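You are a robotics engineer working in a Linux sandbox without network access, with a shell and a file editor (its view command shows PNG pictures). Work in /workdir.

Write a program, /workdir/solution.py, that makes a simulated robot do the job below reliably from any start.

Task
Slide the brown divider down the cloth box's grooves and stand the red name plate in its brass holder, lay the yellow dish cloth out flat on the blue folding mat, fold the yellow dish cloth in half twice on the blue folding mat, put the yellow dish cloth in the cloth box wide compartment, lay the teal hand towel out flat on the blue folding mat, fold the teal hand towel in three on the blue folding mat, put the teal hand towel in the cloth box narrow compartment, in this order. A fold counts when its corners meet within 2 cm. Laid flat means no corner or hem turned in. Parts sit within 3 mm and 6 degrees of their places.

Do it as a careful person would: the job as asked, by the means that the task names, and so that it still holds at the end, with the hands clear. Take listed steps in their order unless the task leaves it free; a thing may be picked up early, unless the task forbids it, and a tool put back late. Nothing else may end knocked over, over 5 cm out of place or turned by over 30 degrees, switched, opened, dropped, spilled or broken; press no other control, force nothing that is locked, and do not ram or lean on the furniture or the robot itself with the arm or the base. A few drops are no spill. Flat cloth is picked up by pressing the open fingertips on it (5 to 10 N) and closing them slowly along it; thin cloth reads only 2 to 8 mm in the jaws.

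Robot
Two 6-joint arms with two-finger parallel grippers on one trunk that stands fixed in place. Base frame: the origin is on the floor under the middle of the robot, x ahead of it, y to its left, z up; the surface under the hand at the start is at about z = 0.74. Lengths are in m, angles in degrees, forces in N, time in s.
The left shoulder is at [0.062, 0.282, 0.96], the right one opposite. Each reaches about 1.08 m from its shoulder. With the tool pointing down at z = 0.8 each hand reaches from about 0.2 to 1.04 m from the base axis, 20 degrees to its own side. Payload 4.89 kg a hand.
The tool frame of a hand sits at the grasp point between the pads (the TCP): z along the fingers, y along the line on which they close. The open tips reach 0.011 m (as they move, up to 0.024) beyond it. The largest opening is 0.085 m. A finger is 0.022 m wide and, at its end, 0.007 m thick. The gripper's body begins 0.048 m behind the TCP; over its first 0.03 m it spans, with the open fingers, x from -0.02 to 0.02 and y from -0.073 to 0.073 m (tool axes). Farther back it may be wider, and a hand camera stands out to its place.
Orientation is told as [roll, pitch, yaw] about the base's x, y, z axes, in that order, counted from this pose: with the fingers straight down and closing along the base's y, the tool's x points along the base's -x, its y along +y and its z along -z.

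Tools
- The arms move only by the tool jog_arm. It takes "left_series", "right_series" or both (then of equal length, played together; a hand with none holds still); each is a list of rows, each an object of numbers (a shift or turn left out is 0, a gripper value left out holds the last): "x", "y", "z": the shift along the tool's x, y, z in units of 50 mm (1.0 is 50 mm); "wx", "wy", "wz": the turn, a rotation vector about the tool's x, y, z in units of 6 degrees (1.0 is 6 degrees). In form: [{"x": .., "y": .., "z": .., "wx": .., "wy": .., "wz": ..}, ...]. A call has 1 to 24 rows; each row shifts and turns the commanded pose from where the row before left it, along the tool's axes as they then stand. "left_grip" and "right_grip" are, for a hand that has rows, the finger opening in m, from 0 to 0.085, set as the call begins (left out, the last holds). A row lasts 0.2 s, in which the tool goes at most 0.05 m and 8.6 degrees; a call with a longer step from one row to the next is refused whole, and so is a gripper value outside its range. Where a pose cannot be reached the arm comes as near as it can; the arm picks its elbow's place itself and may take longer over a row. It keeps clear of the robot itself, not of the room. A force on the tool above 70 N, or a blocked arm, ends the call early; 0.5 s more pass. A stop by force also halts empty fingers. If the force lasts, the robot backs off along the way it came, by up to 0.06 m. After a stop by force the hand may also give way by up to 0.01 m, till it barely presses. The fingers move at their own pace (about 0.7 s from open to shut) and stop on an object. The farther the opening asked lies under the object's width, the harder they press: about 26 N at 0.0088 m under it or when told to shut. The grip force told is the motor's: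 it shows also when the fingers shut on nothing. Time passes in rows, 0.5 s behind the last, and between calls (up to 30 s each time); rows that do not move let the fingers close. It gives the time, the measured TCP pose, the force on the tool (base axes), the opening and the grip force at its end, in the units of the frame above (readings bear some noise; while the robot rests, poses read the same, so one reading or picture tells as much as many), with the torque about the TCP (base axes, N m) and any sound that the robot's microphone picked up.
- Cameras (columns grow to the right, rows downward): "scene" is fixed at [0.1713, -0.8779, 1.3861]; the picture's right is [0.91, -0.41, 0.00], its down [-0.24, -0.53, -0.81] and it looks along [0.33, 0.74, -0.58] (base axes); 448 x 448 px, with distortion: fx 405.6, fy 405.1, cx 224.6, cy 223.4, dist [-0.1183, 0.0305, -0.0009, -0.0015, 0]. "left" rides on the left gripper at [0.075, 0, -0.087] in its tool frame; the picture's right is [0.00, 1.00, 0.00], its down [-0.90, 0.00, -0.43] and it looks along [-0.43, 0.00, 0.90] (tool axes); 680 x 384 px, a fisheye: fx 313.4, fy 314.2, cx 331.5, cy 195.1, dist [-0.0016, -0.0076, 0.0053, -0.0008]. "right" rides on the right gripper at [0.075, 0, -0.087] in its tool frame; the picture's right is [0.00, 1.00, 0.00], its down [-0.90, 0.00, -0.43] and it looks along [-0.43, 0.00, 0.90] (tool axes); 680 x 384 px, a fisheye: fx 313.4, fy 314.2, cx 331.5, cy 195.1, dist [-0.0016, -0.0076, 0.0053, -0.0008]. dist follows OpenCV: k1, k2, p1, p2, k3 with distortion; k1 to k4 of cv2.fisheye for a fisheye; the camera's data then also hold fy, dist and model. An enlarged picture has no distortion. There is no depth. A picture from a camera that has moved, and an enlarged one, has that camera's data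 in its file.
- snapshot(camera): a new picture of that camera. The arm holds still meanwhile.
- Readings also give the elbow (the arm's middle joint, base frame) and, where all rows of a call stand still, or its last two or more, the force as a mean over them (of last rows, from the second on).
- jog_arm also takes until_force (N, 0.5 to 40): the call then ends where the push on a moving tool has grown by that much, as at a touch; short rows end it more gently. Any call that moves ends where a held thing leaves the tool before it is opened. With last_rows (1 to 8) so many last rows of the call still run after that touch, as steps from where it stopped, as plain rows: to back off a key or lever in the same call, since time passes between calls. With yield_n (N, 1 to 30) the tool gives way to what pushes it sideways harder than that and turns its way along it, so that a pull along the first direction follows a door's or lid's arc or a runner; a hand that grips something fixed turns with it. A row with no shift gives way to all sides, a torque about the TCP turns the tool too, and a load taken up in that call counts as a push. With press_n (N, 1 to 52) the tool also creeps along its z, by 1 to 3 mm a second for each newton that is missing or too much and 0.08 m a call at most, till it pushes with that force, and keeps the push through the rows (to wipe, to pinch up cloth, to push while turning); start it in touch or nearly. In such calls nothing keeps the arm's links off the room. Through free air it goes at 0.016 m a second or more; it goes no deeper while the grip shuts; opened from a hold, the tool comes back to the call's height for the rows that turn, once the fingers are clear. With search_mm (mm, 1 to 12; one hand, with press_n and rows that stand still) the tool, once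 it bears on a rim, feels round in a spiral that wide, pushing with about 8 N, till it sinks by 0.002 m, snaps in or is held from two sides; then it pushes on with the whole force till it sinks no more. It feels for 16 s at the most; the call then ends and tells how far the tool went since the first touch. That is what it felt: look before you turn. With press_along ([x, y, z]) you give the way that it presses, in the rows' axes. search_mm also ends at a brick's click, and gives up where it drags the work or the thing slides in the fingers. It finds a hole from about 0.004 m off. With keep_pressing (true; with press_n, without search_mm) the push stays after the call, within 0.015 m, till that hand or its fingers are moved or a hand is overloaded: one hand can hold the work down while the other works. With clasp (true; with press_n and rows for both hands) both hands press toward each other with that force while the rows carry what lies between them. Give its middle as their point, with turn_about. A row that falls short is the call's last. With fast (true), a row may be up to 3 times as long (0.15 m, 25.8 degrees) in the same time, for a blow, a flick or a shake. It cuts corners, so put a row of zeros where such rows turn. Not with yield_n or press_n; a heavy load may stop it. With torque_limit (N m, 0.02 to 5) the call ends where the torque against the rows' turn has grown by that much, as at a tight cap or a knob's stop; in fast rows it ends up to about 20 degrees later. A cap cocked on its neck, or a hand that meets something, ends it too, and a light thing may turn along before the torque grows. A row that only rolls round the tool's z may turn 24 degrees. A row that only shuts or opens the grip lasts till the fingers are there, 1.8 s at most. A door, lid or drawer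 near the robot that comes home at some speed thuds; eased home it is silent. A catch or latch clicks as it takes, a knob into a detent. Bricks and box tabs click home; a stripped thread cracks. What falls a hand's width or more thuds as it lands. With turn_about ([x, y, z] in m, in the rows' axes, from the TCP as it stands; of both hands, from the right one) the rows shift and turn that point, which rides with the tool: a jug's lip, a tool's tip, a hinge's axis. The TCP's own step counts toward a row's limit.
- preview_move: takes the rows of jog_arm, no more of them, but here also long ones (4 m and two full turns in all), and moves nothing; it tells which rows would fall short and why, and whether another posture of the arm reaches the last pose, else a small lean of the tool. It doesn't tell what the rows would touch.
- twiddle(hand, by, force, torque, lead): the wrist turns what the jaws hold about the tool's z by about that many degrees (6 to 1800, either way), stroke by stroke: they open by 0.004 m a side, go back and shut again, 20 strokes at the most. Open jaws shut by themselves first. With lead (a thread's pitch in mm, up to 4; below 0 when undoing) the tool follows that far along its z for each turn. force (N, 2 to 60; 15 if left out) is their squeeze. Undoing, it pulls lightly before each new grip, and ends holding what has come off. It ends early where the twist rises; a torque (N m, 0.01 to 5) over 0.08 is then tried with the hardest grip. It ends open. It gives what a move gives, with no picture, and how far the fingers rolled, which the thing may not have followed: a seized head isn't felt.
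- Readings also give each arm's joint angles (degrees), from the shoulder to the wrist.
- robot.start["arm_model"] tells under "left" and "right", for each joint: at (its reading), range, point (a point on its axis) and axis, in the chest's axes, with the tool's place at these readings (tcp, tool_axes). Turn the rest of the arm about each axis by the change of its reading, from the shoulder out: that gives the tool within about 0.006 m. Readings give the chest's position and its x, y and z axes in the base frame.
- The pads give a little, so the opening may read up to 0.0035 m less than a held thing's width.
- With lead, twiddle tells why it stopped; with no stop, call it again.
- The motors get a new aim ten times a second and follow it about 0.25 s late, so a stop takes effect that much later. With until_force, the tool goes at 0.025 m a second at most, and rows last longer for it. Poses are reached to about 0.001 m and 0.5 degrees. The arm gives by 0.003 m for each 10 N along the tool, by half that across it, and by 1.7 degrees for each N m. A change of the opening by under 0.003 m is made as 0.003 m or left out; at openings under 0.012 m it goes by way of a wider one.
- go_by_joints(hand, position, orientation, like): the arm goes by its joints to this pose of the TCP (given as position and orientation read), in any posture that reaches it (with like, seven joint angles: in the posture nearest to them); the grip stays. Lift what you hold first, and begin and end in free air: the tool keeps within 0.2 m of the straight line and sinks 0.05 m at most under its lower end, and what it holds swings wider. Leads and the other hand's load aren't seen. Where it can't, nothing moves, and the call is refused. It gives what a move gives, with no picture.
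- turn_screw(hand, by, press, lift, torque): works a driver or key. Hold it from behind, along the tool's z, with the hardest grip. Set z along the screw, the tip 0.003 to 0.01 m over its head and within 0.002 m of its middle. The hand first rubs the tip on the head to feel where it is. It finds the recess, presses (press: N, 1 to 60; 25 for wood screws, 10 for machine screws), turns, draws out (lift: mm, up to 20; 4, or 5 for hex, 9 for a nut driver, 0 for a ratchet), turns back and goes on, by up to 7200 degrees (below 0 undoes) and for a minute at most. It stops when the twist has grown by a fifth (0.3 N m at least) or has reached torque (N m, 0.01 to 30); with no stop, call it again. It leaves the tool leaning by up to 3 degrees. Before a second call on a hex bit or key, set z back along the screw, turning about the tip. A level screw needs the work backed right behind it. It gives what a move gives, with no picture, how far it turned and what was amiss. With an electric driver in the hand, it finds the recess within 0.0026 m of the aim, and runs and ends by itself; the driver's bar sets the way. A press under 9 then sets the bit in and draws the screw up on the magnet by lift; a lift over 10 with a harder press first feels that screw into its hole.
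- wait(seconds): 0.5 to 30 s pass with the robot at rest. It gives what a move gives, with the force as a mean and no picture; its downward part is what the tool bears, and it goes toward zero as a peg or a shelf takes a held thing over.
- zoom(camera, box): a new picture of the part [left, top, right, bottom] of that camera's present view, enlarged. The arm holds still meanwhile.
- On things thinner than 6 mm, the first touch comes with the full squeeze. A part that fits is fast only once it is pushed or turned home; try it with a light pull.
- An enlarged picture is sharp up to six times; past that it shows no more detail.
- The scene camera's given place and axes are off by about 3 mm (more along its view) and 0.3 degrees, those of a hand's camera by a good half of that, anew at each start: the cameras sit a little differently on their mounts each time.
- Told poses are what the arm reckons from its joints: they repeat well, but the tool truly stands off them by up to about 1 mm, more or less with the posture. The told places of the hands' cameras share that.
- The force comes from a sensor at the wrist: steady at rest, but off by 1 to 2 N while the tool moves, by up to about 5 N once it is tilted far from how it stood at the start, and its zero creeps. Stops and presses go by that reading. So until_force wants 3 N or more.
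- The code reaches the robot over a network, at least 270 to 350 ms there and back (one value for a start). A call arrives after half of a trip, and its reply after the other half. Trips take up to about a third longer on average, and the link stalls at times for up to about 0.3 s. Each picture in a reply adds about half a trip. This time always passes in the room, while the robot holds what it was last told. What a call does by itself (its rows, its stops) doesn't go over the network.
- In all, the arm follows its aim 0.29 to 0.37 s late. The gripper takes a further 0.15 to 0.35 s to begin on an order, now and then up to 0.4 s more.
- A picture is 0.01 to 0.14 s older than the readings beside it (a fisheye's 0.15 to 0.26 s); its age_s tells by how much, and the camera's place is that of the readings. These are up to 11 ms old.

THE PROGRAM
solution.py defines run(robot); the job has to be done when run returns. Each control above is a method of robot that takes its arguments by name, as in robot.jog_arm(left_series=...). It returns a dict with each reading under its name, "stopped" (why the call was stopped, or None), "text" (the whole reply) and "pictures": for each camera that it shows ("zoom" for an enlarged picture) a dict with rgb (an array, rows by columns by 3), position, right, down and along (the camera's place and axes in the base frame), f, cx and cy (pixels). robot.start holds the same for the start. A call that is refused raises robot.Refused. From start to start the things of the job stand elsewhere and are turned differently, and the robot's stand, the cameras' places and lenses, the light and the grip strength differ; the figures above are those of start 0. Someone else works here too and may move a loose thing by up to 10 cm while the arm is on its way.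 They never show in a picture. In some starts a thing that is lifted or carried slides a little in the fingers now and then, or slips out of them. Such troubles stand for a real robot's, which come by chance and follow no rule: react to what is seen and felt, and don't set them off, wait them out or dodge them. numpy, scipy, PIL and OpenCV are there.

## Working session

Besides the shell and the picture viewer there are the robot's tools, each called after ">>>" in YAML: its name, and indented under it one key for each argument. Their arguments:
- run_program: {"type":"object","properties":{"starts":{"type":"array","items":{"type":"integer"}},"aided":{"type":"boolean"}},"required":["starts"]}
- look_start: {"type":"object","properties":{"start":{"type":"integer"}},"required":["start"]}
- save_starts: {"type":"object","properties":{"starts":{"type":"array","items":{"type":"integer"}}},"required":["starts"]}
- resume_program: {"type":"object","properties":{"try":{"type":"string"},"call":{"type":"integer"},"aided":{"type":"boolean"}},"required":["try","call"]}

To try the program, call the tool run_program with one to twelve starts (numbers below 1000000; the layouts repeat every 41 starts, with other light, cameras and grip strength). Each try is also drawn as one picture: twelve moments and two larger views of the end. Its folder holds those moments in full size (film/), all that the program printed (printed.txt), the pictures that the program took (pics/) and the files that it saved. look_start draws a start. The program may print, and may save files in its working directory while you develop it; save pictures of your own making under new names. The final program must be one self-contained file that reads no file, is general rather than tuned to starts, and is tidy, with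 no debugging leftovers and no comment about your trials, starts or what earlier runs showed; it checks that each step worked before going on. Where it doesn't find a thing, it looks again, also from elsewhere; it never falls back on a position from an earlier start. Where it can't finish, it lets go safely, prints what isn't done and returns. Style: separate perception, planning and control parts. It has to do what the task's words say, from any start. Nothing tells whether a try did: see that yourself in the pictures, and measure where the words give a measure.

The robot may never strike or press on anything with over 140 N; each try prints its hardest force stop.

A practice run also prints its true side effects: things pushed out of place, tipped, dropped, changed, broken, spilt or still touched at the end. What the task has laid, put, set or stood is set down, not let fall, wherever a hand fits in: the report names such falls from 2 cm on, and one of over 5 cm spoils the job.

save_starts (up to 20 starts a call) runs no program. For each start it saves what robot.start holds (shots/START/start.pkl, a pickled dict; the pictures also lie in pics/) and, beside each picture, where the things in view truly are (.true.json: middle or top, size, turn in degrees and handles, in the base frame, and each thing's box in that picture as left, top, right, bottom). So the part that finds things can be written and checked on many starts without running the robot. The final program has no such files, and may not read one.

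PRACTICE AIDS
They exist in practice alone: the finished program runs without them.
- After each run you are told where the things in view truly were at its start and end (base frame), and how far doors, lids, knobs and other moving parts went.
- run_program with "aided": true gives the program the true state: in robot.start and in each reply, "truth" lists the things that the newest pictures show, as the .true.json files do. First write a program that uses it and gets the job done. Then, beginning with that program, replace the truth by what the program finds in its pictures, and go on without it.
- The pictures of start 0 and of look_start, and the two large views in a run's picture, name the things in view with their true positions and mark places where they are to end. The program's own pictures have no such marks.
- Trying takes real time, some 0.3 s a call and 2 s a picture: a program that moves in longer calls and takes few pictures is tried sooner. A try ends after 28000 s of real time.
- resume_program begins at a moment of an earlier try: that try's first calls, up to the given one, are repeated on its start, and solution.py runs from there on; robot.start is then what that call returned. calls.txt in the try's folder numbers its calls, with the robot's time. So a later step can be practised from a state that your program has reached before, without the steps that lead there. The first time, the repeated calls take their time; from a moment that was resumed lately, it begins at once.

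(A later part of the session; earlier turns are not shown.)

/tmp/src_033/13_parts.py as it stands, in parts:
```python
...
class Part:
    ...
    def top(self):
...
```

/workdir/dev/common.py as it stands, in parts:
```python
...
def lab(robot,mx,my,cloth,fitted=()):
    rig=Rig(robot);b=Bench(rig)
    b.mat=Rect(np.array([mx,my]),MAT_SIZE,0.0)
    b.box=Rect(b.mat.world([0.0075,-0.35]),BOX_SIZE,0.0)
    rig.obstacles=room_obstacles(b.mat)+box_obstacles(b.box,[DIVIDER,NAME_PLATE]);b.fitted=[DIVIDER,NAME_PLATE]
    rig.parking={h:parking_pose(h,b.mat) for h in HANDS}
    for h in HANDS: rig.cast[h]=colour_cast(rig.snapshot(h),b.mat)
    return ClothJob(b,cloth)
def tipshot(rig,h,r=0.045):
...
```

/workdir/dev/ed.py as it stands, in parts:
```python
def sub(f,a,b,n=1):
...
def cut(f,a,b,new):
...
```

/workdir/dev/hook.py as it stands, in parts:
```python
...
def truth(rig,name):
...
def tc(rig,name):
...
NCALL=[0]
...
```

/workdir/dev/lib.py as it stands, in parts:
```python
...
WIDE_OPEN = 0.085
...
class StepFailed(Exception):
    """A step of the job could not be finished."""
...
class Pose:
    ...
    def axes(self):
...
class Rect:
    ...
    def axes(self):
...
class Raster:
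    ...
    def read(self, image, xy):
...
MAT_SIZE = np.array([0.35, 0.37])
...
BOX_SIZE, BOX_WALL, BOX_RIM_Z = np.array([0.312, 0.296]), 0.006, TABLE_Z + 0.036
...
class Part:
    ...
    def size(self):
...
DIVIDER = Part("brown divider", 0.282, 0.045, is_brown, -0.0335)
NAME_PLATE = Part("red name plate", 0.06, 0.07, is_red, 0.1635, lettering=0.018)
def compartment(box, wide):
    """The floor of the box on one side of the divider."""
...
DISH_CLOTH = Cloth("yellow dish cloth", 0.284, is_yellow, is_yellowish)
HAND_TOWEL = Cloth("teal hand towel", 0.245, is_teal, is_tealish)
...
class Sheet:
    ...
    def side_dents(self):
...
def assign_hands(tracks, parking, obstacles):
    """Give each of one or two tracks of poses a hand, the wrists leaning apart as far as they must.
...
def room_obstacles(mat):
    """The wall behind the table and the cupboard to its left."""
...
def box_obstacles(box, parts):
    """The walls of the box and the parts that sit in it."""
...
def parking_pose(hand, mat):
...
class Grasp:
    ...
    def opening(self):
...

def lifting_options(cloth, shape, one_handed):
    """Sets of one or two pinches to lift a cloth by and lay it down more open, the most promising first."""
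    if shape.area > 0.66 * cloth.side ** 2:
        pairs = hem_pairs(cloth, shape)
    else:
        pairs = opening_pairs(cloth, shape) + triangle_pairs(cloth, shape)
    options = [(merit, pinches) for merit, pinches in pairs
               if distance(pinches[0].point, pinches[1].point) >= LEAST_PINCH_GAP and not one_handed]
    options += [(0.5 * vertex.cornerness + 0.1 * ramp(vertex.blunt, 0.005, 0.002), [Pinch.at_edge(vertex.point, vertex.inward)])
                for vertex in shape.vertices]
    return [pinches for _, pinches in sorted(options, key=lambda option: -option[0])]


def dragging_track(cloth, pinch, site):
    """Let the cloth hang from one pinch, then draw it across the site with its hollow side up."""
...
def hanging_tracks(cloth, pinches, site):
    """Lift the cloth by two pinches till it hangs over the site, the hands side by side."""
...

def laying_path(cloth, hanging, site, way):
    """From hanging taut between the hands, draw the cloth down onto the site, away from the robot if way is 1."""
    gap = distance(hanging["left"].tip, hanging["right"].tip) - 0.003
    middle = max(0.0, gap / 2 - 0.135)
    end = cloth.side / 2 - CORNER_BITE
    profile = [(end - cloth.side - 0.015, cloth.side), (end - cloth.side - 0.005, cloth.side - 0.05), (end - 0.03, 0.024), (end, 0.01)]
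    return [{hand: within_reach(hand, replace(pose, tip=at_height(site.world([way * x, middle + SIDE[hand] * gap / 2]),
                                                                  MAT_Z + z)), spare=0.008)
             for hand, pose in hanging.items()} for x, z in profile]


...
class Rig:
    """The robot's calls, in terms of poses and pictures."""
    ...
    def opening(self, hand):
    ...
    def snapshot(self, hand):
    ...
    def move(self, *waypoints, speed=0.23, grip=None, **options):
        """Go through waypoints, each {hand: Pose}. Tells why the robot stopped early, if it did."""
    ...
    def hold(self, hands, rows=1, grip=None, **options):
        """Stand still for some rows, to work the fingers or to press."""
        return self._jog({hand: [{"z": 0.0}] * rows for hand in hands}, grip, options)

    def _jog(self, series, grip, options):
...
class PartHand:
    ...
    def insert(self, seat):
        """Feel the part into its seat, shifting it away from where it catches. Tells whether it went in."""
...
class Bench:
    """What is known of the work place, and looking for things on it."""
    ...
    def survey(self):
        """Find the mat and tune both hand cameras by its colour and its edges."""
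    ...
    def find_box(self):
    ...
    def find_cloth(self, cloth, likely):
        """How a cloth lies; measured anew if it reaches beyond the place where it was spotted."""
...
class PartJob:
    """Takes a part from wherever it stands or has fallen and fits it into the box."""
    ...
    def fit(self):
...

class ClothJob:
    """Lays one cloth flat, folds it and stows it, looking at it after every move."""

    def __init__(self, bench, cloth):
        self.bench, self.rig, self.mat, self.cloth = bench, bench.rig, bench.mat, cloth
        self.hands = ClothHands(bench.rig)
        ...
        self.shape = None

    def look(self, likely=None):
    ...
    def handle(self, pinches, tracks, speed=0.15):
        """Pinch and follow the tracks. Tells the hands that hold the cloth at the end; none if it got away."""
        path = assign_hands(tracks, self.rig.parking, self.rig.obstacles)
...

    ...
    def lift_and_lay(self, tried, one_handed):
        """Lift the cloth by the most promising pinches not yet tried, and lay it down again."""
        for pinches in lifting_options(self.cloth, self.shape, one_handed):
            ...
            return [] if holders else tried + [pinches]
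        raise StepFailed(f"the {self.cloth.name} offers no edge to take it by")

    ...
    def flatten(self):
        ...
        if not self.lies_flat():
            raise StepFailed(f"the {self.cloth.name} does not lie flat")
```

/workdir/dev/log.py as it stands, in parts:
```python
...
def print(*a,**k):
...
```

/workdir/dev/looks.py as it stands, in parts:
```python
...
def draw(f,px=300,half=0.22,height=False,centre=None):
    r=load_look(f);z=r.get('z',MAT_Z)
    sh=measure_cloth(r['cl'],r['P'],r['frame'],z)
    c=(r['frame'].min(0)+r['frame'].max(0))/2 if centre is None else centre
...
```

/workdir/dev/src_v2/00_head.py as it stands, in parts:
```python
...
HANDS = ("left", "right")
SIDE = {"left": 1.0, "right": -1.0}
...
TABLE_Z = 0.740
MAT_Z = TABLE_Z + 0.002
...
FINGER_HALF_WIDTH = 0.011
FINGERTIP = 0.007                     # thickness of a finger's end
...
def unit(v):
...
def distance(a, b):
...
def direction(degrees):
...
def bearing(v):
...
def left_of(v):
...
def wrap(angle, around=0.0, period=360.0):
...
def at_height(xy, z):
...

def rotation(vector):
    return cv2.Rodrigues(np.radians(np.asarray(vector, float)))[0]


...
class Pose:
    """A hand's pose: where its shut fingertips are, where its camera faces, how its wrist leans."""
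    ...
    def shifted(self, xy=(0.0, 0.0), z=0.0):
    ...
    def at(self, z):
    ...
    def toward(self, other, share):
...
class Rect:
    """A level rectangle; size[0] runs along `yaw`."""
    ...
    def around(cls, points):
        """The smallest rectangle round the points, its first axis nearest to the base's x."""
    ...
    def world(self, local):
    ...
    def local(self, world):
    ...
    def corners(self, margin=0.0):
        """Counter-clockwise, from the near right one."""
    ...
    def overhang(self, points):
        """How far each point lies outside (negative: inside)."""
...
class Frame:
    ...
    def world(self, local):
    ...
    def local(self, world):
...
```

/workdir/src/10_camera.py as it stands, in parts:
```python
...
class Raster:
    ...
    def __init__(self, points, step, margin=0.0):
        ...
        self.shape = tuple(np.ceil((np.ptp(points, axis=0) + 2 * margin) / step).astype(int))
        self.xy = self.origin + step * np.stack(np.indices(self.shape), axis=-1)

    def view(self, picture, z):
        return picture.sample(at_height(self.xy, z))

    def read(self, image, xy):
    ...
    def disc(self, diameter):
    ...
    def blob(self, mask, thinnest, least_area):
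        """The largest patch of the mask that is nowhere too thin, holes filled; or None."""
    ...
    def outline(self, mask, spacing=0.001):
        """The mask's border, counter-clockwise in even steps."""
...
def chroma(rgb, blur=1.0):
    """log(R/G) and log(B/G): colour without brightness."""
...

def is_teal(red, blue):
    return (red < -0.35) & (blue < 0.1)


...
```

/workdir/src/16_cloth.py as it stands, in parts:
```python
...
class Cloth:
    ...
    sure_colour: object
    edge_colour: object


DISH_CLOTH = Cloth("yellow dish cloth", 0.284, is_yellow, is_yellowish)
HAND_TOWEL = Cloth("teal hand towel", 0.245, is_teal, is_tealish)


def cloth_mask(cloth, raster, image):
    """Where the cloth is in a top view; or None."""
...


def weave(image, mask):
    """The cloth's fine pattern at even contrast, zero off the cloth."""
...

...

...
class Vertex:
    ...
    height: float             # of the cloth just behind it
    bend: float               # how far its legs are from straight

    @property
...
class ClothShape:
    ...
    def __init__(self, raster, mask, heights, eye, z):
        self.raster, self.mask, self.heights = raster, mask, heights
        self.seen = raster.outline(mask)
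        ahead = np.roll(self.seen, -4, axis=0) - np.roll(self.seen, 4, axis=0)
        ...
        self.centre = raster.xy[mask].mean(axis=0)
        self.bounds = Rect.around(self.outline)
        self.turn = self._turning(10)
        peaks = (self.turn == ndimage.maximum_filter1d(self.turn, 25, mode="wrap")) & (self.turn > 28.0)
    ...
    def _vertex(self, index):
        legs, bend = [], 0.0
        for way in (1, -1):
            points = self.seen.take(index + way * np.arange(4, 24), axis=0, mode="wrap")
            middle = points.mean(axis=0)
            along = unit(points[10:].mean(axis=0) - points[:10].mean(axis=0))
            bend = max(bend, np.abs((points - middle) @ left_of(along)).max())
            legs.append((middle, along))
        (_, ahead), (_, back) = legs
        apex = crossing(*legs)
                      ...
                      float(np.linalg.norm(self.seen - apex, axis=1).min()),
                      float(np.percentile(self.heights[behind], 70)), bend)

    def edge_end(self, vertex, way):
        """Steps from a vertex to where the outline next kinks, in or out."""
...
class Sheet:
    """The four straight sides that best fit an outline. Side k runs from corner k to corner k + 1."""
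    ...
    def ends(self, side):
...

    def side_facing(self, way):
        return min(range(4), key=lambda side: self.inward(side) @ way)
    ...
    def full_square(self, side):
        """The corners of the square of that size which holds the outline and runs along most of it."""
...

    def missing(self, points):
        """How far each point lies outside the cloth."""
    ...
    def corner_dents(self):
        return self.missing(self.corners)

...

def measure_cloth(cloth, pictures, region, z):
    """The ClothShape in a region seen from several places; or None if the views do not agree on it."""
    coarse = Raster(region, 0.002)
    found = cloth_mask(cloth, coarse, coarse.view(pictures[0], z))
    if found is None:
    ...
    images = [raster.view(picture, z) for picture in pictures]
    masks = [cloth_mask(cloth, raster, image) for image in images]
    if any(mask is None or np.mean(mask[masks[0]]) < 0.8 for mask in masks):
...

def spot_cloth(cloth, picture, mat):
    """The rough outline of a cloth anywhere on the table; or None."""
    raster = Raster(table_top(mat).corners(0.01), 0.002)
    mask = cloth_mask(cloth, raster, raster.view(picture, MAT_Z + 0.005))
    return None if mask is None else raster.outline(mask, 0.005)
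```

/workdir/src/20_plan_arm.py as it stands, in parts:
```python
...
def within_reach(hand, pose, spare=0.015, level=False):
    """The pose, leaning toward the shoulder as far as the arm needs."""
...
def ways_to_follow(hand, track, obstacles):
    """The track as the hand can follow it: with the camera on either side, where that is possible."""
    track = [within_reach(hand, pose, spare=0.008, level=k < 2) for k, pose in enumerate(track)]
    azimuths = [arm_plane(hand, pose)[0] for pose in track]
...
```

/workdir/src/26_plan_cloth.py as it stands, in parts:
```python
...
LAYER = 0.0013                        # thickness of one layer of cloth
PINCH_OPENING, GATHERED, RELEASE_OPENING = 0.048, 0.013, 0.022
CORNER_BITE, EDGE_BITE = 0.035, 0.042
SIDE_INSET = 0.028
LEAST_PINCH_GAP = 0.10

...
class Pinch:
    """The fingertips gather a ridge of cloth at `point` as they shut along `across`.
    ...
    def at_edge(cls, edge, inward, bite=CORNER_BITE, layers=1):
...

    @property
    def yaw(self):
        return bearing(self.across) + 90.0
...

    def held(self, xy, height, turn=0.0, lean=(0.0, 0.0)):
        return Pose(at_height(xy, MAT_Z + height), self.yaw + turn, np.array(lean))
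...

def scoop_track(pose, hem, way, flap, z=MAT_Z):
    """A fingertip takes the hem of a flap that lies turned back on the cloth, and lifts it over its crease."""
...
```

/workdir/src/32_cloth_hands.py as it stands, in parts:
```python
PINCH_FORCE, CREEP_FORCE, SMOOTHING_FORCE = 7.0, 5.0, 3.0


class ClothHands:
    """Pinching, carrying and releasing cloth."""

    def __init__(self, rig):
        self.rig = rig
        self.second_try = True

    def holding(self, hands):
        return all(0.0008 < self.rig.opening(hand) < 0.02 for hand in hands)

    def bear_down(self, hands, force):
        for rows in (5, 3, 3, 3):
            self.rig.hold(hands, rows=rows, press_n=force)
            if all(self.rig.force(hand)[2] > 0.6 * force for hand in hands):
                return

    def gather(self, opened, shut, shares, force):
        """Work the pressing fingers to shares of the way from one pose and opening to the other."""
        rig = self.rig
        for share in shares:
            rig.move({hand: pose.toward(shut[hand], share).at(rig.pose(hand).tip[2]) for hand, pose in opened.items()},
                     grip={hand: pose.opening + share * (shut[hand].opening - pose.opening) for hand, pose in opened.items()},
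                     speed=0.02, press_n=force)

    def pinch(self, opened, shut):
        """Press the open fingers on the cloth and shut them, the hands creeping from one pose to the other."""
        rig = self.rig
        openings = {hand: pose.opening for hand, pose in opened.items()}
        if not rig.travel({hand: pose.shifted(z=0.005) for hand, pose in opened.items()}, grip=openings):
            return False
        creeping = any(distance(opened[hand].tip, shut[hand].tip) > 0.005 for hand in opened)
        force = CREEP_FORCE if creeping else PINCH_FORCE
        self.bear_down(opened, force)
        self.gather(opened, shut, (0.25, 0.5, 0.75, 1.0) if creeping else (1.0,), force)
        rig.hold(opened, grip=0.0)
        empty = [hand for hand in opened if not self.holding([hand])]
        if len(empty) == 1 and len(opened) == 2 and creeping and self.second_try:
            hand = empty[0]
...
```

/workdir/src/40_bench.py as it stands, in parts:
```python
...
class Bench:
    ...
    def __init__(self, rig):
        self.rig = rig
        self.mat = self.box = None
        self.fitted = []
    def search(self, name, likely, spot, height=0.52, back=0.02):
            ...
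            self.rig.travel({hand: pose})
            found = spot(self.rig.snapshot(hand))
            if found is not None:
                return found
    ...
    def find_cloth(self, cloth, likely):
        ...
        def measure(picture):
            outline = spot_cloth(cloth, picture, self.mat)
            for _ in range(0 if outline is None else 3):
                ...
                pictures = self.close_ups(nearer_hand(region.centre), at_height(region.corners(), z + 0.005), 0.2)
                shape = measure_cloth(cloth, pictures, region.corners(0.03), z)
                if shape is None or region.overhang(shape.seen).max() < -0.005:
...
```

```bash
cd /workdir && cp -r src dev/src_v3 && python3 - <<'P'
import sys;sys.path.insert(0,'dev')
from ed import *
sub('10_camera.py','def is_teal(','''def is_deep_yellow(red, blue):
    return (blue < -0.58) & (red < 0.1 - 0.25 * blue)


def is_teal(''')
sub('16_cloth.py','    edge_colour: object\n','    edge_colour: object\n    colour_on_wood: object\n')
sub('16_cloth.py','is_yellow, is_yellowish)','is_yellow, is_yellowish, is_deep_yellow)')
sub('16_cloth.py','is_teal, is_tealish)','is_teal, is_tealish, is_tealish)')
cut('16_cloth.py','def cloth_mask','def weave','''def cloth_mask(cloth, raster, image, box):
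    """Where the cloth is in a top view; or None."""
    colours = chroma(image)
    possible = cloth.colour_on_wood(*colours) | (box.overhang(raster.xy) > 0.02)
    sure = cv2.morphologyEx(np.uint8(possible & cloth.sure_colour(*colours)), cv2.MORPH_CLOSE, raster.disc(0.003))
    core = raster.blob(sure, 0.008, 0.002)
    if core is None:
        return None
    near = cv2.dilate(np.uint8(core), raster.disc(0.014)) > 0
    return raster.blob(core | (near & possible & cloth.edge_colour(*colours)), 0.0015, 0.002)


''')
sub('16_cloth.py','def measure_cloth(cloth, pictures, region, z):','def measure_cloth(cloth, pictures, region, z, box):')
sub('16_cloth.py','coarse.view(pictures[0], z))','coarse.view(pictures[0], z), box)')
sub('16_cloth.py','cloth_mask(cloth, raster, image) for','cloth_mask(cloth, raster, image, box) for')
sub('16_cloth.py','def spot_cloth(cloth, picture, mat):','def spot_cloth(cloth, picture, mat, box):')
sub('16_cloth.py','MAT_Z + 0.005))','MAT_Z + 0.005), box)')
sub('16_cloth.py','''    bend: float               # how far its legs are from straight
''','')
sub('16_cloth.py','legs, bend = [], 0.0','legs = []')
sub('16_cloth.py','''            middle = points.mean(axis=0)
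            along = unit(points[10:].mean(axis=0) - points[:10].mean(axis=0))
            bend = max(bend, np.abs((points - middle) @ left_of(along)).max())
            legs.append((middle, along))
''','''            legs.append((points.mean(axis=0), unit(points[10:].mean(axis=0) - points[:10].mean(axis=0))))
''')
sub('16_cloth.py','70)), bend)','70)))')
sub('16_cloth.py','''        self.raster, self.mask, self.heights = raster, mask, heights
''','''        self.raster, self.mask, self.heights, self.z = raster, mask, heights, z
''')
sub('16_cloth.py','''        self.bounds = Rect.around(self.outline)
''','''        self.bounds, self.sheet = Rect.around(self.outline), Sheet(self.outline)
''')
sub('16_cloth.py','''    def edge_end(''','''    def corner_height(self, corner):
        """How high the cloth's rim stands at a corner of its sheet."""
        reach = np.linalg.norm(self.outline - self.sheet.corners[corner % 4], axis=1)
        return np.percentile(self.rim[reach < reach.min() + 0.03], 80)

    def curled_side(self, axis):
        """Of the two sides that face along an axis, the one whose corners stand higher."""
        return max((self.sheet.side_facing(axis), self.sheet.side_facing(-axis)),
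                   key=lambda side: self.corner_height(side) + self.corner_height(side + 1))

    def edge_end(''')
sub('16_cloth.py','''    def side_facing(''','''    def depth(self, side):
        """How far it is from a side to the opposite one."""
        return (self.lengths[side % 4 - 1] + self.lengths[(side + 1) % 4]) / 2

    def side_facing(''')
sub('40_bench.py','spot_cloth(cloth, picture, self.mat)','spot_cloth(cloth, picture, self.mat, self.box)')
sub('40_bench.py','region.corners(0.03), z)','region.corners(0.03), z, self.box)')
sub('40_bench.py','''            found = spot(self.rig.snapshot(hand))
''','''            self.overview = self.rig.snapshot(hand)
            found = spot(self.overview)
''')
sub('40_bench.py','self.mat = self.box = None','self.mat = self.box = self.overview = None')
sub('20_plan_arm.py','level=k < 2) for k, pose in enumerate(track)]','level=pose.opening > 0.0) for pose in track]')

f='26_plan_cloth.py'
sub(f,'CORNER_BITE, EDGE_BITE = 0.035, 0.042\nSIDE_INSET = 0.028\n','CORNER_BITE, CREASE_BITE = 0.035, 0.022\n')
sub(f,'''    def held(self''','''    def touches(self, outline):
        """Whether an open finger would come down on what lies within the outline."""
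        middle = self.poses[0].tip[:2]
        return outside(outline, [middle + way * (self.opening + FINGERTIP) / 2 * self.across for way in (1, -1)]).min() < 0.015

    def held(self''')
cut(f,'def scoop_track',None,'''def scoop_track(pose, hem, way, flap, rise):
    """A fingertip takes the hem of a flap that lies turned back on the cloth, and lifts it over its crease."""
    profile = [(0.0, 0.004), (0.5, 0.004 + 0.9 * rise), (1.1, 0.004 + rise), (1.7, 0.003)]
    return [replace(pose, tip=at_height(hem + share * flap * way, MAT_Z + height)) for share, height in profile]


def turned_in_flaps(cloth, shape):
    """Where a nearly flat cloth falls short of its square, as (how far, place on its outline, way out), corners first."""
    square = shape.sheet.full_square(cloth.side)
    border = np.concatenate([np.linspace(start, end, 6)[:-1] for start, end in zip(square, np.roll(square, -1, axis=0))])
    flaps = []
    for count, point in enumerate(border):
        index = np.linalg.norm(shape.outline - point, axis=1).argmin()
        crease, corner = shape.outline[index], count % 5 == 0
        length, way = distance(point, crease), unit(point - crease)
        if length < 0.006 or way @ shape.inward[index] > 0.0:
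            continue
        if corner:
            crease = crease + left_of(way) * np.clip(left_of(way) @ (square.mean(axis=0) - crease) / 14, -0.01, 0.01)
        flaps.append((length + corner, (length, crease, way)))
    return [flap for _, flap in sorted(flaps, key=lambda flap: -flap[0])]


def smoothing_track(length, crease, way):
    """A stroke that turns a flap out."""
    length = max(length, 0.016)
    hem = crease - (length + FINGERTIP) * way
    start = Pose(at_height(hem - 0.008 * way, MAT_Z + 0.004), bearing(way) + 90.0)
    return [start] + scoop_track(start, hem, way, length + 0.005, 0.55 * length - 0.003)


def ridge_pinches(sheet, side, share, layers=1, insets=(0.028, 0.028)):
    """Pinches at both ends of the line that runs along a side, that share of the way to the opposite one."""
    near, far = np.array(sheet.ends(side)), np.array(sheet.ends(side + 2))[::-1]
    start, end = near + share * (far - near)
    along = unit(end - start)
    return [Pinch(point, left_of(along), layers=layers) for point in (start + insets[0] * along, end - insets[1] * along)]


def draping_tracks(pinches, length, site, last_lean):
    """Lift a cloth by its middle line so that the halves hang together, and draw them down onto the site."""
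    middle = (pinches[0].point + pinches[1].point) / 2
    turn = wrap(site.yaw - bearing(pinches[0].across), period=90.0)
    way = direction(bearing(pinches[0].across) + turn)
    hang, end = length - PINCH_OPENING / 2, (length - PINCH_OPENING) / 2
    landing = [(end - hang - 0.09, hang + 0.025, 0.0), (end - hang - 0.07, hang + 0.002, 0.0),
               (end - hang - 0.02, hang - 0.02, 5.0), (end - 0.025, 0.024, 15.0 + last_lean / 3), (end, 0.01, last_lean)]
    return [pinch.poses + [pinch.held(pinch.point, length + 0.015)]
            + [pinch.held(site.centre + sign * distance(pinch.point, middle) * left_of(way) + x * way, z, turn, lean * way)
               for x, z, lean in landing]
            for pinch, sign in zip(pinches, (1, -1))], way


def halving(sheet, side, site):
    """Fold a flat cloth in half; the hems end up where that side faces."""
    return draping_tracks(ridge_pinches(sheet, side, 0.5), sheet.depth(side) / 2, site, 30.0)


def quartering(sheet, side, open_way, site):
    """Fold a doubled cloth in half again, that side on top.

    Fingertips gather only the layer they touch. So at the open edge the hand first
    pushes the upper hem back, then leans outward to bear on the lower one.
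    """
    open_end = int(-left_of(sheet.inward(side)) @ open_way > 0.0)
    pinches = ridge_pinches(sheet, side, 0.5, 2, np.roll([0.015, 0.01], open_end))
    tracks, way = draping_tracks(pinches, sheet.depth(side) / 2, site, 0.0)
    outward = unit(pinches[open_end].point - pinches[1 - open_end].point)
    first, other = tracks[open_end][0], tracks[1 - open_end]
    tracks[open_end] = [first.shifted(0.012 * outward), first] + [replace(pose, lean=pose.lean + 15.0 * outward)
                                                                  for pose in tracks[open_end]]
    tracks[1 - open_end] = [replace(pose, lean=pose.lean - 3.0 * outward) for pose in 2 * other[:1] + other]
    return tracks, way


def arc_track(pinch, goal, rise, last_lean=0.0):
    """Pinch, then go to the goal in an arc."""
    travel = goal - pinch.point
    arc = [((1 - direction(angle)[0]) / 2, direction(angle)[1]) for angle in np.linspace(0.0, 180.0, 9)[1:]]
    return pinch.poses + [pinch.held(pinch.point + share * travel, rise * lift + 0.012 * share,
                                     lean=last_lean * share * unit(travel)) for share, lift in arc]


def pleating(sheet, side):
    """Lift the line a third in from a side and lay it on the opposite hem, which folds the cloth in three."""
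    pinches, hems = ridge_pinches(sheet, side, 0.345), ridge_pinches(sheet, side, 1.0)
    return [arc_track(pinch, hem.point - (0.008 + pinch.opening / 2) * pinch.across, 0.04, 15.0)
            for pinch, hem in zip(pinches, hems)], pinches[0].across


def crease_pinch(sheet, side, offset, layers):
    """A pinch of the crease along a side of a folded cloth, `offset` from its middle."""
    middle, inward = np.mean(sheet.ends(side), axis=0), sheet.inward(side)
    along = -left_of(inward)
    aside = np.abs((sheet.outline - middle) @ along - offset)
    beside = sheet.outline[aside < aside.min() + FINGER_HALF_WIDTH]
    return Pinch.at_edge(middle + offset * along + np.min((beside - middle) @ inward) * inward, inward, CREASE_BITE, layers)


def drawing_in(sheet, side, space):
    """Take a folded cloth by its crease, turn that to the box and draw the cloth in over the wall."""
    pinch = crease_pinch(sheet, side, 0.0, 4)
    turn = wrap(space.yaw + 90.0 - bearing(pinch.across))
    wall = space.size[1] / 2
    lined_up = space.world([0.0, max(space.local(sheet.centre)[1], wall + 0.11)])

    def holding(centre, height, share=1.0):
        arm = pinch.point - sheet.centre
        return pinch.held(centre + np.linalg.norm(arm) * direction(bearing(arm) + share * turn), height, share * turn)

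    turning = [holding(sheet.centre + share * (lined_up - sheet.centre), 0.02 + 0.02 * share, share)
               for share in np.linspace(0.0, 1.0, 5)]
    places = ((wall + 0.08, 0.06), (wall + 0.02, 0.06), (0.0, 0.035), (-0.03, 0.02), (-0.027, 0.016))
    return [pinch.poses + turning + [holding(space.world([0.0, y]), z) for y, z in places]]


def lifting_in(sheet, side, space):
    """Take a folded strip by the crease along a long side, lift it over the wall and lay it down."""
    offsets = (-0.07, 0.07)
    pinches = [crease_pinch(sheet, side, offset, 3) for offset in offsets]
    turn = wrap(space.yaw - bearing(pinches[0].across), period=180.0)
    way = -direction(bearing(pinches[0].across) + turn)
    end = sheet.depth(side) / 2 - CREASE_BITE
    places = ((end - 0.03, 0.125), (end - 0.03, 0.078), (end + 0.004, 0.036), (end + 0.004, 0.024))
    return [pinch.poses + [pinch.held(pinch.point + 0.02 * pinch.across, 0.125)]
            + [pinch.held(space.centre + offset * left_of(way) + x * way, z, turn) for x, z in places]
            for pinch, offset in zip(pinches, offsets)]


def unfolding_pinches(shape, loose_way):
    """Pinches of the top layer of a folded cloth, near its corners; first the one that lies farthest that way."""
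    pinches = []
    for corner in sorted(shape.sheet.corners, key=lambda corner: -corner @ loose_way):
        inward = unit(shape.centre - corner)
        pinches.append(Pinch(corner + 0.06 * inward, inward, layers=4 + round((shape.z - MAT_Z) / LAYER)))
    return pinches


def clearing_tracks(shape, site, goal, keep_off):
    """Tracks that each take the edge of a cloth away from the site, to the goal; the most urgent first."""
    depth = site.overhang(shape.outline)
    pinches = [Pinch.at_edge(shape.outline[k], shape.inward[k]) for k in np.argsort(depth)[::25]]
    return [arc_track(pinch, goal, 0.15) for pinch in pinches if not pinch.touches(keep_off)]
''')
sub('00_head.py','def rotation(vector)','''def outside(outline, points):
    """How far each point lies outside an outline (negative: inside)."""
    return np.array([-cv2.pointPolygonTest(np.float32(outline), tuple(map(float, point)), True) for point in points])


def rotation(vector)''')
sub('00_head.py','''axis=-1)

@dataclass
class Frame''','''axis=-1)


@dataclass
class Frame''')
cut('16_cloth.py','    def missing(','    @property\n    def corner_dents','')
sub('16_cloth.py','self.missing(','outside(self.outline, ',0)

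open('src/32_cloth_hands.py','w').write('''

PINCH_FORCE, CREEP_FORCE, SMOOTHING_FORCE = 7.0, 5.0, 3.0
ONE_PLY, FOUR_PLIES = 0.0008, 0.0028      # the least that these read in the jaws


class ClothHands:
    """Pinching, carrying and releasing cloth."""

    def __init__(self, rig):
        self.rig = rig

    def holding(self, hands, least=ONE_PLY):
        return all(least < self.rig.opening(hand) < 0.02 for hand in hands)

    def bear_down(self, hands, force):
        for rows in (5, 3, 3, 3):
            self.rig.hold(hands, rows=rows, press_n=force)
            if all(self.rig.force(hand)[2] > 0.6 * force for hand in hands):
                return

    def creep(self, poses, force, **options):
        """Go to the poses without ceasing to press on the cloth."""
        rig = self.rig
        rig.move({hand: pose.at(rig.pose(hand).tip[2]) for hand, pose in poses.items()}, speed=0.02, press_n=force, **options)

    def gather(self, start, end, steps, force):
        """Work the pressing fingers from one pose and opening to the other."""
        for share in np.linspace(0.0, 1.0, steps + 1)[1:]:
            self.creep({hand: pose.toward(end[hand], share) for hand, pose in start.items()}, force,
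                       grip={hand: pose.opening + share * (end[hand].opening - pose.opening) for hand, pose in start.items()})

    def shut(self, hands):
        if self.rig.hold(hands, grip=0.0):
            self.rig.shift(hands, z=0.002, grip=0.0)

    def pinch(self, path, least=ONE_PLY, dig=False):
        """Press the open fingers on the cloth, creep along the path and shut them on its last leg.

        Tells whether each hand holds at least that much; if not, the cloth is spread out again.
        With `dig`, a hand that stays empty beside a full one tries once more, farther in.
        """
        rig = self.rig
        opened, shut = path[-2:]
        if not rig.travel({hand: pose.shifted(z=0.005) for hand, pose in path[0].items()},
                          grip={hand: pose.opening for hand, pose in opened.items()}):
            return False
        from_edge = any(distance(opened[hand].tip, shut[hand].tip) > 0.005 for hand in opened)
        force = CREEP_FORCE if from_edge else PINCH_FORCE
        if len(path) > 2:
            self.bear_down(opened, CREEP_FORCE)
            for poses in path[1:-1]:
                self.creep(poses, CREEP_FORCE)
        self.bear_down(opened, force)
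        self.gather(opened, shut, 4 if from_edge else 3, force)
        self.shut(opened)
        empty = [hand for hand in opened if not self.holding([hand])]
        if dig and len(empty) == 1 and len(opened) == 2:
            self.dig(empty[0], opened[empty[0]], shut[empty[0]])
        if self.holding(opened, least):
            return True
        self.gather(shut, opened, 2, CREEP_FORCE)
        return False

    def dig(self, hand, opened, shut):
        rig = self.rig
        deeper = unit((shut.tip - opened.tip)[:2])
        rig.move({hand: replace(shut.shifted(0.006 * deeper, 0.008), lean=shut.lean - (shut.lean @ deeper) * deeper)})
        rig.hold([hand], grip=PINCH_OPENING)
        self.bear_down([hand], PINCH_FORCE)
        rig.hold([hand], grip=GATHERED, press_n=PINCH_FORCE)
        self.shut([hand])

    def carry(self, path, speed=0.2):
        """Follow the path; tells whether the cloth is still held at its end."""
        stopped = self.rig.move(*path, speed=speed)
        return not stopped and self.holding(path[0])

    def stretch(self, widest):
        """Draw the hands apart till the cloth between them is taut."""
        poses = {hand: self.rig.pose(hand) for hand in HANDS}
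        line = (poses["left"].tip - poses["right"].tip)[:2]
        shift = unit(line) * max(widest - np.linalg.norm(line), 0.0) / 2
        self.rig.move({hand: pose.shifted(SIDE[hand] * shift) for hand, pose in poses.items()},
                      speed=0.025, until_force=3.0)
        return self.holding(HANDS)

    def release(self, hands, opening=0.035):
        self.rig.hold(hands, grip=opening)

    def push_over(self, hands, way):
        """Let go of a ridge and lay it flat."""
        self.release(hands, RELEASE_OPENING)
        self.rig.shift(hands, 0.032 * way, 0.006, speed=0.08)

    def turn_out(self, hands, way):
        """Let go of a hem that was laid down curled back, and turn it out."""
        rig = self.rig
        self.release(hands, {hand: rig.opening(hand) + 0.022 for hand in hands})
        tracks = [scoop_track(pose, pose.tip[:2] + 0.011 * way, way, 0.02, 0.01) for pose in map(rig.pose, hands)]
        rig.move(*(dict(zip(hands, poses)) for poses in zip(*tracks)), speed=0.04)

    def iron(self, starts, *path):
        """Push over what stands in the way of the shut fingertips."""
        if self.rig.travel(starts, clear=TABLE_Z + 0.06, grip=0.0):
            self.rig.move(*path, speed=0.04)

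    def put_down(self, mat):
        """Lay whatever a hand still holds down on the mat."""
        rig = self.rig
        hands = [hand for hand in HANDS if self.holding([hand])]
        if not hands:
            return
        middle = np.mean([rig.pose(hand).tip[:2] for hand in hands], axis=0)
        shift = mat.world(np.clip(mat.local(middle), -0.06, 0.06)) - middle
        rig.travel({hand: within_reach(hand, replace(rig.pose(hand).shifted(shift).at(MAT_Z + 0.02), lean=np.zeros(2)))
                    for hand in hands})
        self.release(hands)

''')
sub('32_cloth_hands.py','PINCH_FORCE, CREEP_FORCE, SMOOTHING_FORCE = 7.0, 5.0, 3.0','PINCH_FORCE, CREEP_FORCE = 7.0, 5.0')
sub(f,'0.048, 0.013, 0.022','0.048, 0.013, 0.024')
P
grep -n "SMOOTHING_FORCE\|stroke_track\|EDGE_BITE\|SIDE_INSET\|assign_hands\|ways_to_follow" src/*.py
```

```text
src/20_plan_arm.py:89:def ways_to_follow(hand, track, obstacles):
src/20_plan_arm.py:101:def assign_hands(tracks, parking, obstacles):
src/20_plan_arm.py:112:            ways = [ways_to_follow(hand, [replace(p, lean=p.lean + lean * sideways(p, sign * a))
src/42_job_cloth.py:16:        path = assign_hands(tracks, self.rig.parking, self.rig.obstacles)
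src/42_job_cloth.py:26:        path = assign_hands(tracks, self.rig.parking, self.rig.obstacles)
src/42_job_cloth.py:56:            if not assign_hands(tracks, self.rig.parking, self.rig.obstacles):
```

```bash
cd /workdir && cat > src/42_job_cloth.py <<'E'

class ClothJob:
    """Lays one cloth flat, folds it and stows it, looking at it after every move."""
    cloth = wide = stowing = parts = None

    def __init__(self, bench, waiting=None):
        self.bench, self.rig, self.mat, self.waiting = bench, bench.rig, bench.mat, waiting
        self.hands = ClothHands(bench.rig)
        self.site = Rect(bench.mat.world([0.0, -0.018]), np.full(2, self.cloth.side), bench.mat.yaw)
        self.shape = self.neighbour = None
        self.crease_way = self.loose_way = self.site.axes[0]
        self.tolerance = 0.0

    def finish(self):
        self.look(self.mat.world([0.08, 0.25]))
        for attempt, self.tolerance in enumerate(FOLD_TOLERANCES):
            if attempt:
                self.unfold()
            self.flatten()
            if self.fold() and self.stow():
                return
        raise StepFailed(f"the {self.cloth.name} does not lie neatly folded in its compartment")

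    def look(self, likely=None):
        bench = self.bench
        self.shape = bench.find_cloth(self.cloth, self.site.centre if likely is None else likely)
        self.neighbour = spot_cloth(self.waiting, bench.overview, self.mat, bench.box) if self.waiting else None

    def assign(self, tracks):
        return assign_hands(tracks, self.rig.parking, self.rig.obstacles)

    def handle(self, tracks, speed, **pinching):
        """Pinch and follow the tracks. Tells the hands that hold the cloth at the end; none if it got away."""
        path = self.assign(tracks)
        on_cloth = sum(pose.opening > 0.0 for pose in tracks[0])
        if path is None or not self.hands.pinch(path[:on_cloth], **pinching):
            return []
        if not self.hands.carry(path[on_cloth:], speed):
            self.hands.put_down(self.mat)
            return []
        return list(path[0])

    # Laying flat

    def flatten(self):
        tried, areas = [], [0.0, 0.0]
        for lifts in range(14):
            if self.lies_flat(0.008 if lifts < 6 else 0.013):
                return
            self.clear_site()
            areas.append(self.shape.area / self.cloth.side ** 2)
            stuck = areas[-1] < 0.55 and max(areas[-2:]) < areas[-3] + 0.03
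            if stuck:
                areas = [0.0, 0.0]
            tried = self.lift_and_lay(tried, stuck)
            self.look()
            self.smooth()
        if not self.lies_flat(0.013):
            raise StepFailed(f"the {self.cloth.name} does not lie flat")

    def lies_flat(self, longest_flap):
        return (self.shape.area > 0.95 * self.cloth.side ** 2 and self.mat.overhang(self.shape.outline).max() < 0.004
                and all(length < longest_flap for length, _, _ in turned_in_flaps(self.cloth, self.shape)))

    def clear_site(self):
        """Move the cloth that waits its turn aside if it has got onto the site."""
        if self.neighbour is None or self.site.overhang(self.neighbour).min() > 0.0:
            return
        shape = self.bench.find_cloth(self.waiting, self.neighbour.mean(axis=0))
        for track in clearing_tracks(shape, self.site, self.mat.world([0.15, 0.42]), self.shape.outline):
            if self.assign([track]):
                self.hands.release(self.handle([track], 0.15))
                break
        self.look(self.shape.centre)

    def lift_and_lay(self, tried, one_handed):
        """Lift the cloth by the most promising pinches not yet tried, and lay it down again."""
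        for pinches in lifting_options(self.cloth, self.shape, one_handed, self.neighbour):
            if any(len(old) == len(pinches) and all(min(distance(p.point, q.point) for q in old) < 0.015 for p in pinches)
                   for old in tried):
                continue
            laid = self.draw_out(pinches[0]) if len(pinches) == 1 else self.spread(pinches)
            if laid is not None:
                return [] if laid else tried + [pinches]
        raise StepFailed(f"the {self.cloth.name} offers no edge to take it by")

    def draw_out(self, pinch):
        """Hang the cloth from one hand and draw it across the site. Tells whether that worked; None if out of reach."""
        track, way = dragging_track(self.cloth, pinch, self.site)
        if not self.assign([track]):
            return None
        holders = self.handle([track], 0.2)
        if holders:
            self.hands.turn_out(holders, way)
        return bool(holders)

    def spread(self, pinches):
        """Hang the cloth between both hands and lay it down turned over. Tells whether that worked; None if out of reach."""
        hands, tracks = self.hands, hanging_tracks(self.cloth, pinches, self.site)
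        if not self.assign(tracks):
            return None
        if not self.handle(tracks, 0.2, dig=True):
            return False
        if hands.stretch(1.41 * self.cloth.side):
            laying, way = laying_path(self.cloth, pinches, {hand: self.rig.pose(hand) for hand in HANDS}, self.site)
            if hands.carry(laying[:1]) and hands.carry(laying[1:], 0.17):
                hands.turn_out(HANDS, way)
                return True
        hands.put_down(self.mat)
        return False

    def smooth(self):
        """Turn out the corners and hems of a nearly flat cloth."""
        flaps = turned_in_flaps(self.cloth, self.shape) if self.shape.area > 0.88 * self.cloth.side ** 2 else []
        if 0 < len(flaps) <= 9 and not self.lies_flat(0.008):
            for path in filter(None, (self.assign([smoothing_track(*flap)]) for flap in flaps)):
                self.hands.iron(*path)
            self.look()

    # Folding and stowing

    def fold(self):
        raise NotImplementedError

    def is_folded(self, parts):
        return fold_misfit(self.cloth, self.shape, parts) < self.tolerance

    def make_fold(self, tracks, way, **pinching):
        holders = self.handle(tracks, 0.15, **pinching)
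        if holders and way is None:
            self.hands.release(holders)
        elif holders:
            self.hands.push_over(holders, way)
        self.look()

    def stow(self):
        """Tells whether the cloth ends folded in its compartment."""
        for _ in range(3):
            sheet, space = self.shape.sheet, compartment(self.bench.find_box(), self.wide)
            tracks = self.stowing(sheet, sheet.side_facing(self.crease_way), space)
            holders = self.handle(tracks, 0.1)
            if holders:
                self.hands.release(holders)
                self.loose_way = direction(bearing(self.loose_way) + tracks[0][-1].yaw - tracks[0][0].yaw)
                space = compartment(self.bench.find_box(), self.wide)
                self.look(space.centre)
                return self.is_folded(self.parts) and space.overhang(self.shape.outline).max() < 0.003
            self.look()
            if not self.is_folded(self.parts):
                break
        return False

    def unfold(self):
        """Undo a poor fold by lifting the cloth by its top layer."""
        for turn in range(4):
            drawn = self.draw_out(unfolding_pinches(self.shape, self.loose_way)[turn])
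            if drawn is not None:
                self.look(None if drawn else self.shape.centre)
            if drawn:
                return


class DishClothJob(ClothJob):
    cloth, wide, stowing, parts = DISH_CLOTH, True, staticmethod(drawing_in), (2, 2)

    def fold(self):
        """Tells whether the cloth ends folded in half twice."""
        ahead, open_way = self.site.axes
        self.loose_way = open_way
        for _ in range(2):
            if self.lies_flat(0.013):
                self.make_fold(*halving(self.shape.sheet, self.shape.sheet.side_facing(open_way), self.site))
        for _ in range(3):
            if self.is_folded((1, 2)):
                tracks, self.crease_way = quartering(self.shape.sheet, self.shape.curled_side(ahead) + 2, open_way, self.site)
                self.loose_way = open_way - self.crease_way
                self.make_fold(tracks, None, least=FOUR_PLIES)
        return self.is_folded(self.parts)


class HandTowelJob(ClothJob):
    cloth, wide, stowing, parts = HAND_TOWEL, False, staticmethod(lifting_in), (1, 3)

    def fold(self):
        """Tells whether the towel ends folded in three."""
        for _ in range(2):
            if self.lies_flat(0.013):
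                tracks, way = pleating(self.shape.sheet, self.shape.curled_side(self.site.axes[0]) + 2)
                self.crease_way = self.loose_way = -way
                self.make_fold(tracks, way)
        return self.is_folded(self.parts)

E
cat > src/50_run.py <<'E'

def withdraw(bench):
    """Set down whatever is still held, and take the hands clear."""
    if bench.mat is not None:
        ClothHands(bench.rig).put_down(bench.mat)
    bench.rig.travel({}, grip=WIDE_OPEN)


def run(robot):
    bench = Bench(Rig(robot))
    steps = [("sliding the brown divider down its grooves", lambda: PartJob(bench, DIVIDER).fit()),
             ("standing the red name plate in its holder", lambda: PartJob(bench, NAME_PLATE).fit()),
             ("folding and stowing the yellow dish cloth", lambda: DishClothJob(bench, waiting=HAND_TOWEL).finish()),
             ("folding and stowing the teal hand towel", lambda: HandTowelJob(bench).finish())]
    try:
        bench.survey()
        while steps:
            steps[0][1]()
            print("Done:", steps.pop(0)[0])
    except (StepFailed, robot.Refused) as trouble:
        print(f"Stopped: {trouble}. Not done: " + "; ".join(name for name, _ in steps))
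    try:
        withdraw(bench)
    except robot.Refused as trouble:
        print(f"The hands could not be taken clear: {trouble}")
E
python3 - <<'P'
import sys;sys.path.insert(0,'dev')
from ed import *
f='26_plan_cloth.py'
sub(f,'def lifting_options(cloth, shape, one_handed):','def lifting_options(cloth, shape, one_handed, keep_off):')
sub(f,'''    return [pinches for _, pinches in sorted(options, key=lambda option: -option[0])]''','''    return [pinches for _, pinches in sorted(options, key=lambda option: -option[0])
            if keep_off is None or not any(pinch.touches(keep_off) for pinch in pinches)]''')
sub(f,'''def laying_path(cloth, hanging, site, way):
    """From hanging taut between the hands, draw the cloth down onto the site, away from the robot if way is 1."""
''','''def laying_path(cloth, pinches, hanging, site):
    """From hanging taut between the hands, draw the cloth down onto the site, the way that turns it over."""
    line = pinches[0].point - pinches[1].point
    way = np.copysign(1.0, -line[1] * left_of(line) @ sum(pinch.across for pinch in pinches))
''')
sub(f,'for hand, pose in hanging.items()} for x, z in profile]','for hand, pose in hanging.items()} for x, z in profile], way * site.axes[0]')
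sub('16_cloth.py','def measure_cloth(','''def fold_misfit(cloth, shape, parts):
    """How far the outline is from that of the cloth folded into so many parts along and across."""
    sheet = shape.sheet
    long = int(np.argmax([sheet.depth(1), sheet.depth(0)]))
    wanted = np.roll(np.tile(cloth.side / np.array(parts), 2), long)
    return max(np.abs(sheet.lengths - wanted).max(), sheet.side_dents.max())


def measure_cloth(''')
sub('42_job_cloth.py','\nclass ClothJob:','\nFOLD_TOLERANCES = (0.02, 0.03)\n\n\nclass ClothJob:')
sub('30_control.py','''        return self._jog({hand: [{"z": 0.0}] * rows for hand in hands}, grip, options)''','''        return self._jog({hand: [{"z": 0.0}] * rows for hand in hands}, grip, options) if hands else None''')
P
cat > dev/rec.py <<'E'
# records every cloth look (with truth when aided) and the pinches that follow it
REC={'n':0,'last':None}
def _dump():
    r=REC['last'];pickle.dump(r,open('look_%02d.pkl'%r['n'],'wb'))
_mc=measure_cloth
def measure_cloth(cloth,pictures,region,z,box):
    sh=_mc(cloth,pictures,region,z,box)
    rig=REC['rig']
    pics=[{**p.data,'position':p.position,'right':p.axes[0],'down':p.axes[1],'along':p.axes[2],'rgb':cv2.imencode('.jpg',np.asarray(p.data['rgb']),[1,98,cv2.IMWRITE_JPEG_SAMPLING_FACTOR,cv2.IMWRITE_JPEG_SAMPLING_FACTOR_444])[1].tobytes()} for p in pictures]
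    cast=-np.log(pictures[0].rgb[0,0]/(np.asarray(pictures[0].data['rgb'])[0,0]+2.0))[[0,2]]
    REC['last']=dict(n=REC['n'],pics=pics,cast=cast,frame=region,cloth=cloth.name,truth=truth(rig,cloth.name),call=NCALL[0],z=z,pinches=[],note='',box=(box.centre,box.yaw))
    REC['n']+=1;_dump()
    if sh is not None:
        s=sh.sheet
        print('LOOK',REC['n']-1,cloth.name[0],'call',NCALL[0],'area %.3f'%(sh.area/cloth.side**2),'len',(s.lengths*1000).round(),'cd',(s.corner_dents*1000).round(),'sd',(s.side_dents*1000).round(),tc(rig,cloth.name))
    return sh
def note(t):
    REC['last']['note']+=t+' ';print('NOTE',t);_dump()
_h=ClothJob.handle
def _h2(self,tracks,*a,**k):
    for t in tracks:
        p=[q for q in t if q.opening>0][-1];REC['last']['pinches'].append((p.tip[:2],direction(p.yaw)))
    _dump();r=_h(self,tracks,*a,**k)
    if not r: note('!FAIL' if self.assign(tracks) else '!NOPATH')
    return r
ClothJob.handle=_h2
_p=ClothHands.shut
def _p2(self,hands):
    _p(self,hands);note('/'.join('%s%.1f'%(h[0],1000*self.rig.opening(h)) for h in sorted(hands)))
ClothHands.shut=_p2
def _noted(f,t):
    def g(*a,**k):
        note(t);return f(*a,**k)
    return g
halving=_noted(halving,'F1');quartering=_noted(quartering,'F2');pleating=_noted(pleating,'F3');smoothing_track=_noted(smoothing_track,'s')
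clearing_tracks=_noted(clearing_tracks,'CLEAR')
ClothJob.stow=_noted(ClothJob.stow,'STOW');ClothJob.unfold=_noted(ClothJob.unfold,'UNFOLD')
_ri=Rig.__init__
def _ri2(self,robot):
    _ri(self,robot);REC['rig']=self
Rig.__init__=_ri2
E
python3 - <<'P'
s=open('/workdir/dev/common.py').read()
s=s[s.index('def lab'):].replace('return ClothJob(b,cloth)','J=(DishClothJob if cloth is DISH_CLOTH else HandTowelJob)(b);J.tolerance=0.02\n    return J')
open('/workdir/dev/common.py','w').write(s)
s=open('/workdir/dev/looks.py').read()
s=s.replace("    return r\ndef draw","    r['bx']=Rect(r['box'][0],BOX_SIZE,r['box'][1]) if 'box' in r else Rect(np.array([0.,-2]),BOX_SIZE,0.)\n    return r\ndef shape_of(r): return measure_cloth(r['cl'],r['P'],r['frame'],r.get('z',MAT_Z),r['bx'])\ndef draw").replace("sh=measure_cloth(r['cl'],r['P'],r['frame'],z)","sh=shape_of(r)")
open('/workdir/dev/looks.py','w').write(s)
P
echo 'run=guarded(run)' > dev/full.py; dev/b.sh dev/full.py
cat > dev/feas.py <<'E'
import sys;sys.path.insert(0,'/workdir/dev')
from lib import *
def sh(c,size,yaw=0):
    k=Rect(np.array(c),np.array(size),yaw).corners()
    return Sheet(np.concatenate([np.linspace(a,b,200)[:-1] for a,b in zip(k,np.roll(k,-1,0))]))
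for mx,my in ((0.52,-0.13),(0.52,0.02),(0.57,0.07),(0.62,-0.13),(0.67,-0.13),(0.67,0.02)):
    mat=Rect(np.array([mx,my]),MAT_SIZE,0.0);box=Rect(mat.world([0.0075,-0.35]),BOX_SIZE,0.0)
    obs=room_obstacles(mat)+box_obstacles(box,[DIVIDER,NAME_PLATE]);park={h:parking_pose(h,mat) for h in HANDS}
    site=Rect(mat.world([0,-0.018]),np.full(2,.284),0.0);c=site.centre;out=[]
    def A(n,t):
        p=assign_hands(t,park,obs)
        out.append(n+':'+('NONE' if p is None else ','.join('%s%.0f/%.0f'%(h[0],np.linalg.norm(p[0][h].lean),max(np.linalg.norm(q[h].lean) for q in p)) for h in sorted(p[0]))))
    s=sh(c,[.284,.284]);A('F1',halving(s,s.side_facing([0,1]),site)[0])
    for w in (1,-1):
        s=sh(c,[.284,.142]);A('F2',quartering(s,s.side_facing([w,0]),np.array([0,1.]),site)[0])
        s=sh(c,[.142,.142]);A('SY',drawing_in(s,s.side_facing([w,0]),compartment(box,True)))
        s=sh(c,[.245,.245]);A('F3',pleating(s,s.side_facing([w,0]))[0])
        s=sh(c-[w*0.08,0],[.08,.245]);A('ST',lifting_in(s,s.side_facing([w,0]),compartment(box,False)))
    print(mx,my,*out)
E
python3 dev/feas.py; grep -m3 "press_n" runs/060_start7/log.txt | cut -c1-260
```

```text
built
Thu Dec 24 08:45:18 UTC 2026
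0.52 -0.13 F1:l0/30,r0/30 F2:l0/21,r3/15 SY:r5/8 F3:l0/15,r0/15 ST:l7/9,r7/9 F2:l0/21,r3/15 SY:r5/8 F3:l0/15,r0/15 ST:l7/9,r7/9
0.52 0.02 F1:l0/30,r0/30 F2:l0/21,r3/15 SY:r5/8 F3:l0/15,r0/15 ST:l4/6,r4/6 F2:l0/21,r3/15 SY:r5/8 F3:l0/15,r0/15 ST:l4/6,r4/6
0.57 0.07 F1:l0/30,r0/30 F2:l0/21,r3/15 SY:r5/8 F3:l0/15,r0/15 ST:l4/6,r4/6 F2:l0/21,r3/15 SY:r5/8 F3:l0/15,r0/15 ST:l4/6,r4/6
0.62 -0.13 F1:l0/30,r0/30 F2:l0/21,r3/15 SY:r5/8 F3:l0/15,r0/15 ST:l4/12,r4/6 F2:l0/21,r3/15 SY:r5/8 F3:l0/15,r0/15 ST:l4/13,r4/6
0.67 -0.13 F1:l0/30,r0/30 F2:l0/21,r3/15 SY:r5/8 F3:l0/15,r0/15 ST:l4/18,r4/6 F2:l0/21,r3/15 SY:r5/8 F3:l0/15,r0/15 ST:l4/19,r4/6
0.67 0.02 F1:l0/27,r0/30 F2:l0/21,r3/15 SY:r5/8 F3:l0/15,r0/15 ST:l4/6,r4/6 F2:l0/21,r3/15 SY:r5/8 F3:l0/15,r0/15 ST:l4/6,r4/6
  #12 jog 5 rows real 3.6 clock 203.1 {'press_n': 5.0} ('l', [0.5153, -0.0197, 0.7456], -89.4, [-0.1, -0.2], [-0.4, 0.2, 0.8], 0.0483, 0.1, -0.03) ('r', [0.5173, -0.1505, 0.7454], 91.0, [0.0, -2.8], [0.9, -0.9, 0.6], 0.0483, 0.1, 0.13)  
  #13 jog 3 rows real 3.1 clock 204.7 {'press_n': 5.0} ('l', [0.5154, -0.0197, 0.7427], -89.4, [-0.1, -0.2], [-0.4, -0.2, 1.6], 0.0483, 0.1, 0.04) ('r', [0.5174, -0.1502, 0.7417], 91.0, [0.0, -2.8], [0.6, -0.8, 1.4], 0.0483, 0.1, 0.11)  
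  #14 jog 3 rows real 3.1 clock 206.2 {'press_n': 5.0} ('l', [0.5156, -0.0195, 0.7416], -89.4, [-0.1, -0.2], [-1.1, 0.0, 5.5], 0.0488, 1.0, 0.08) ('r', [0.5175, -0.1502, 0.7406], 91.0, [0.0, -2.8], [0.4, -0.8, 3.8], 0.0483, 0.7, 0.06)  
```

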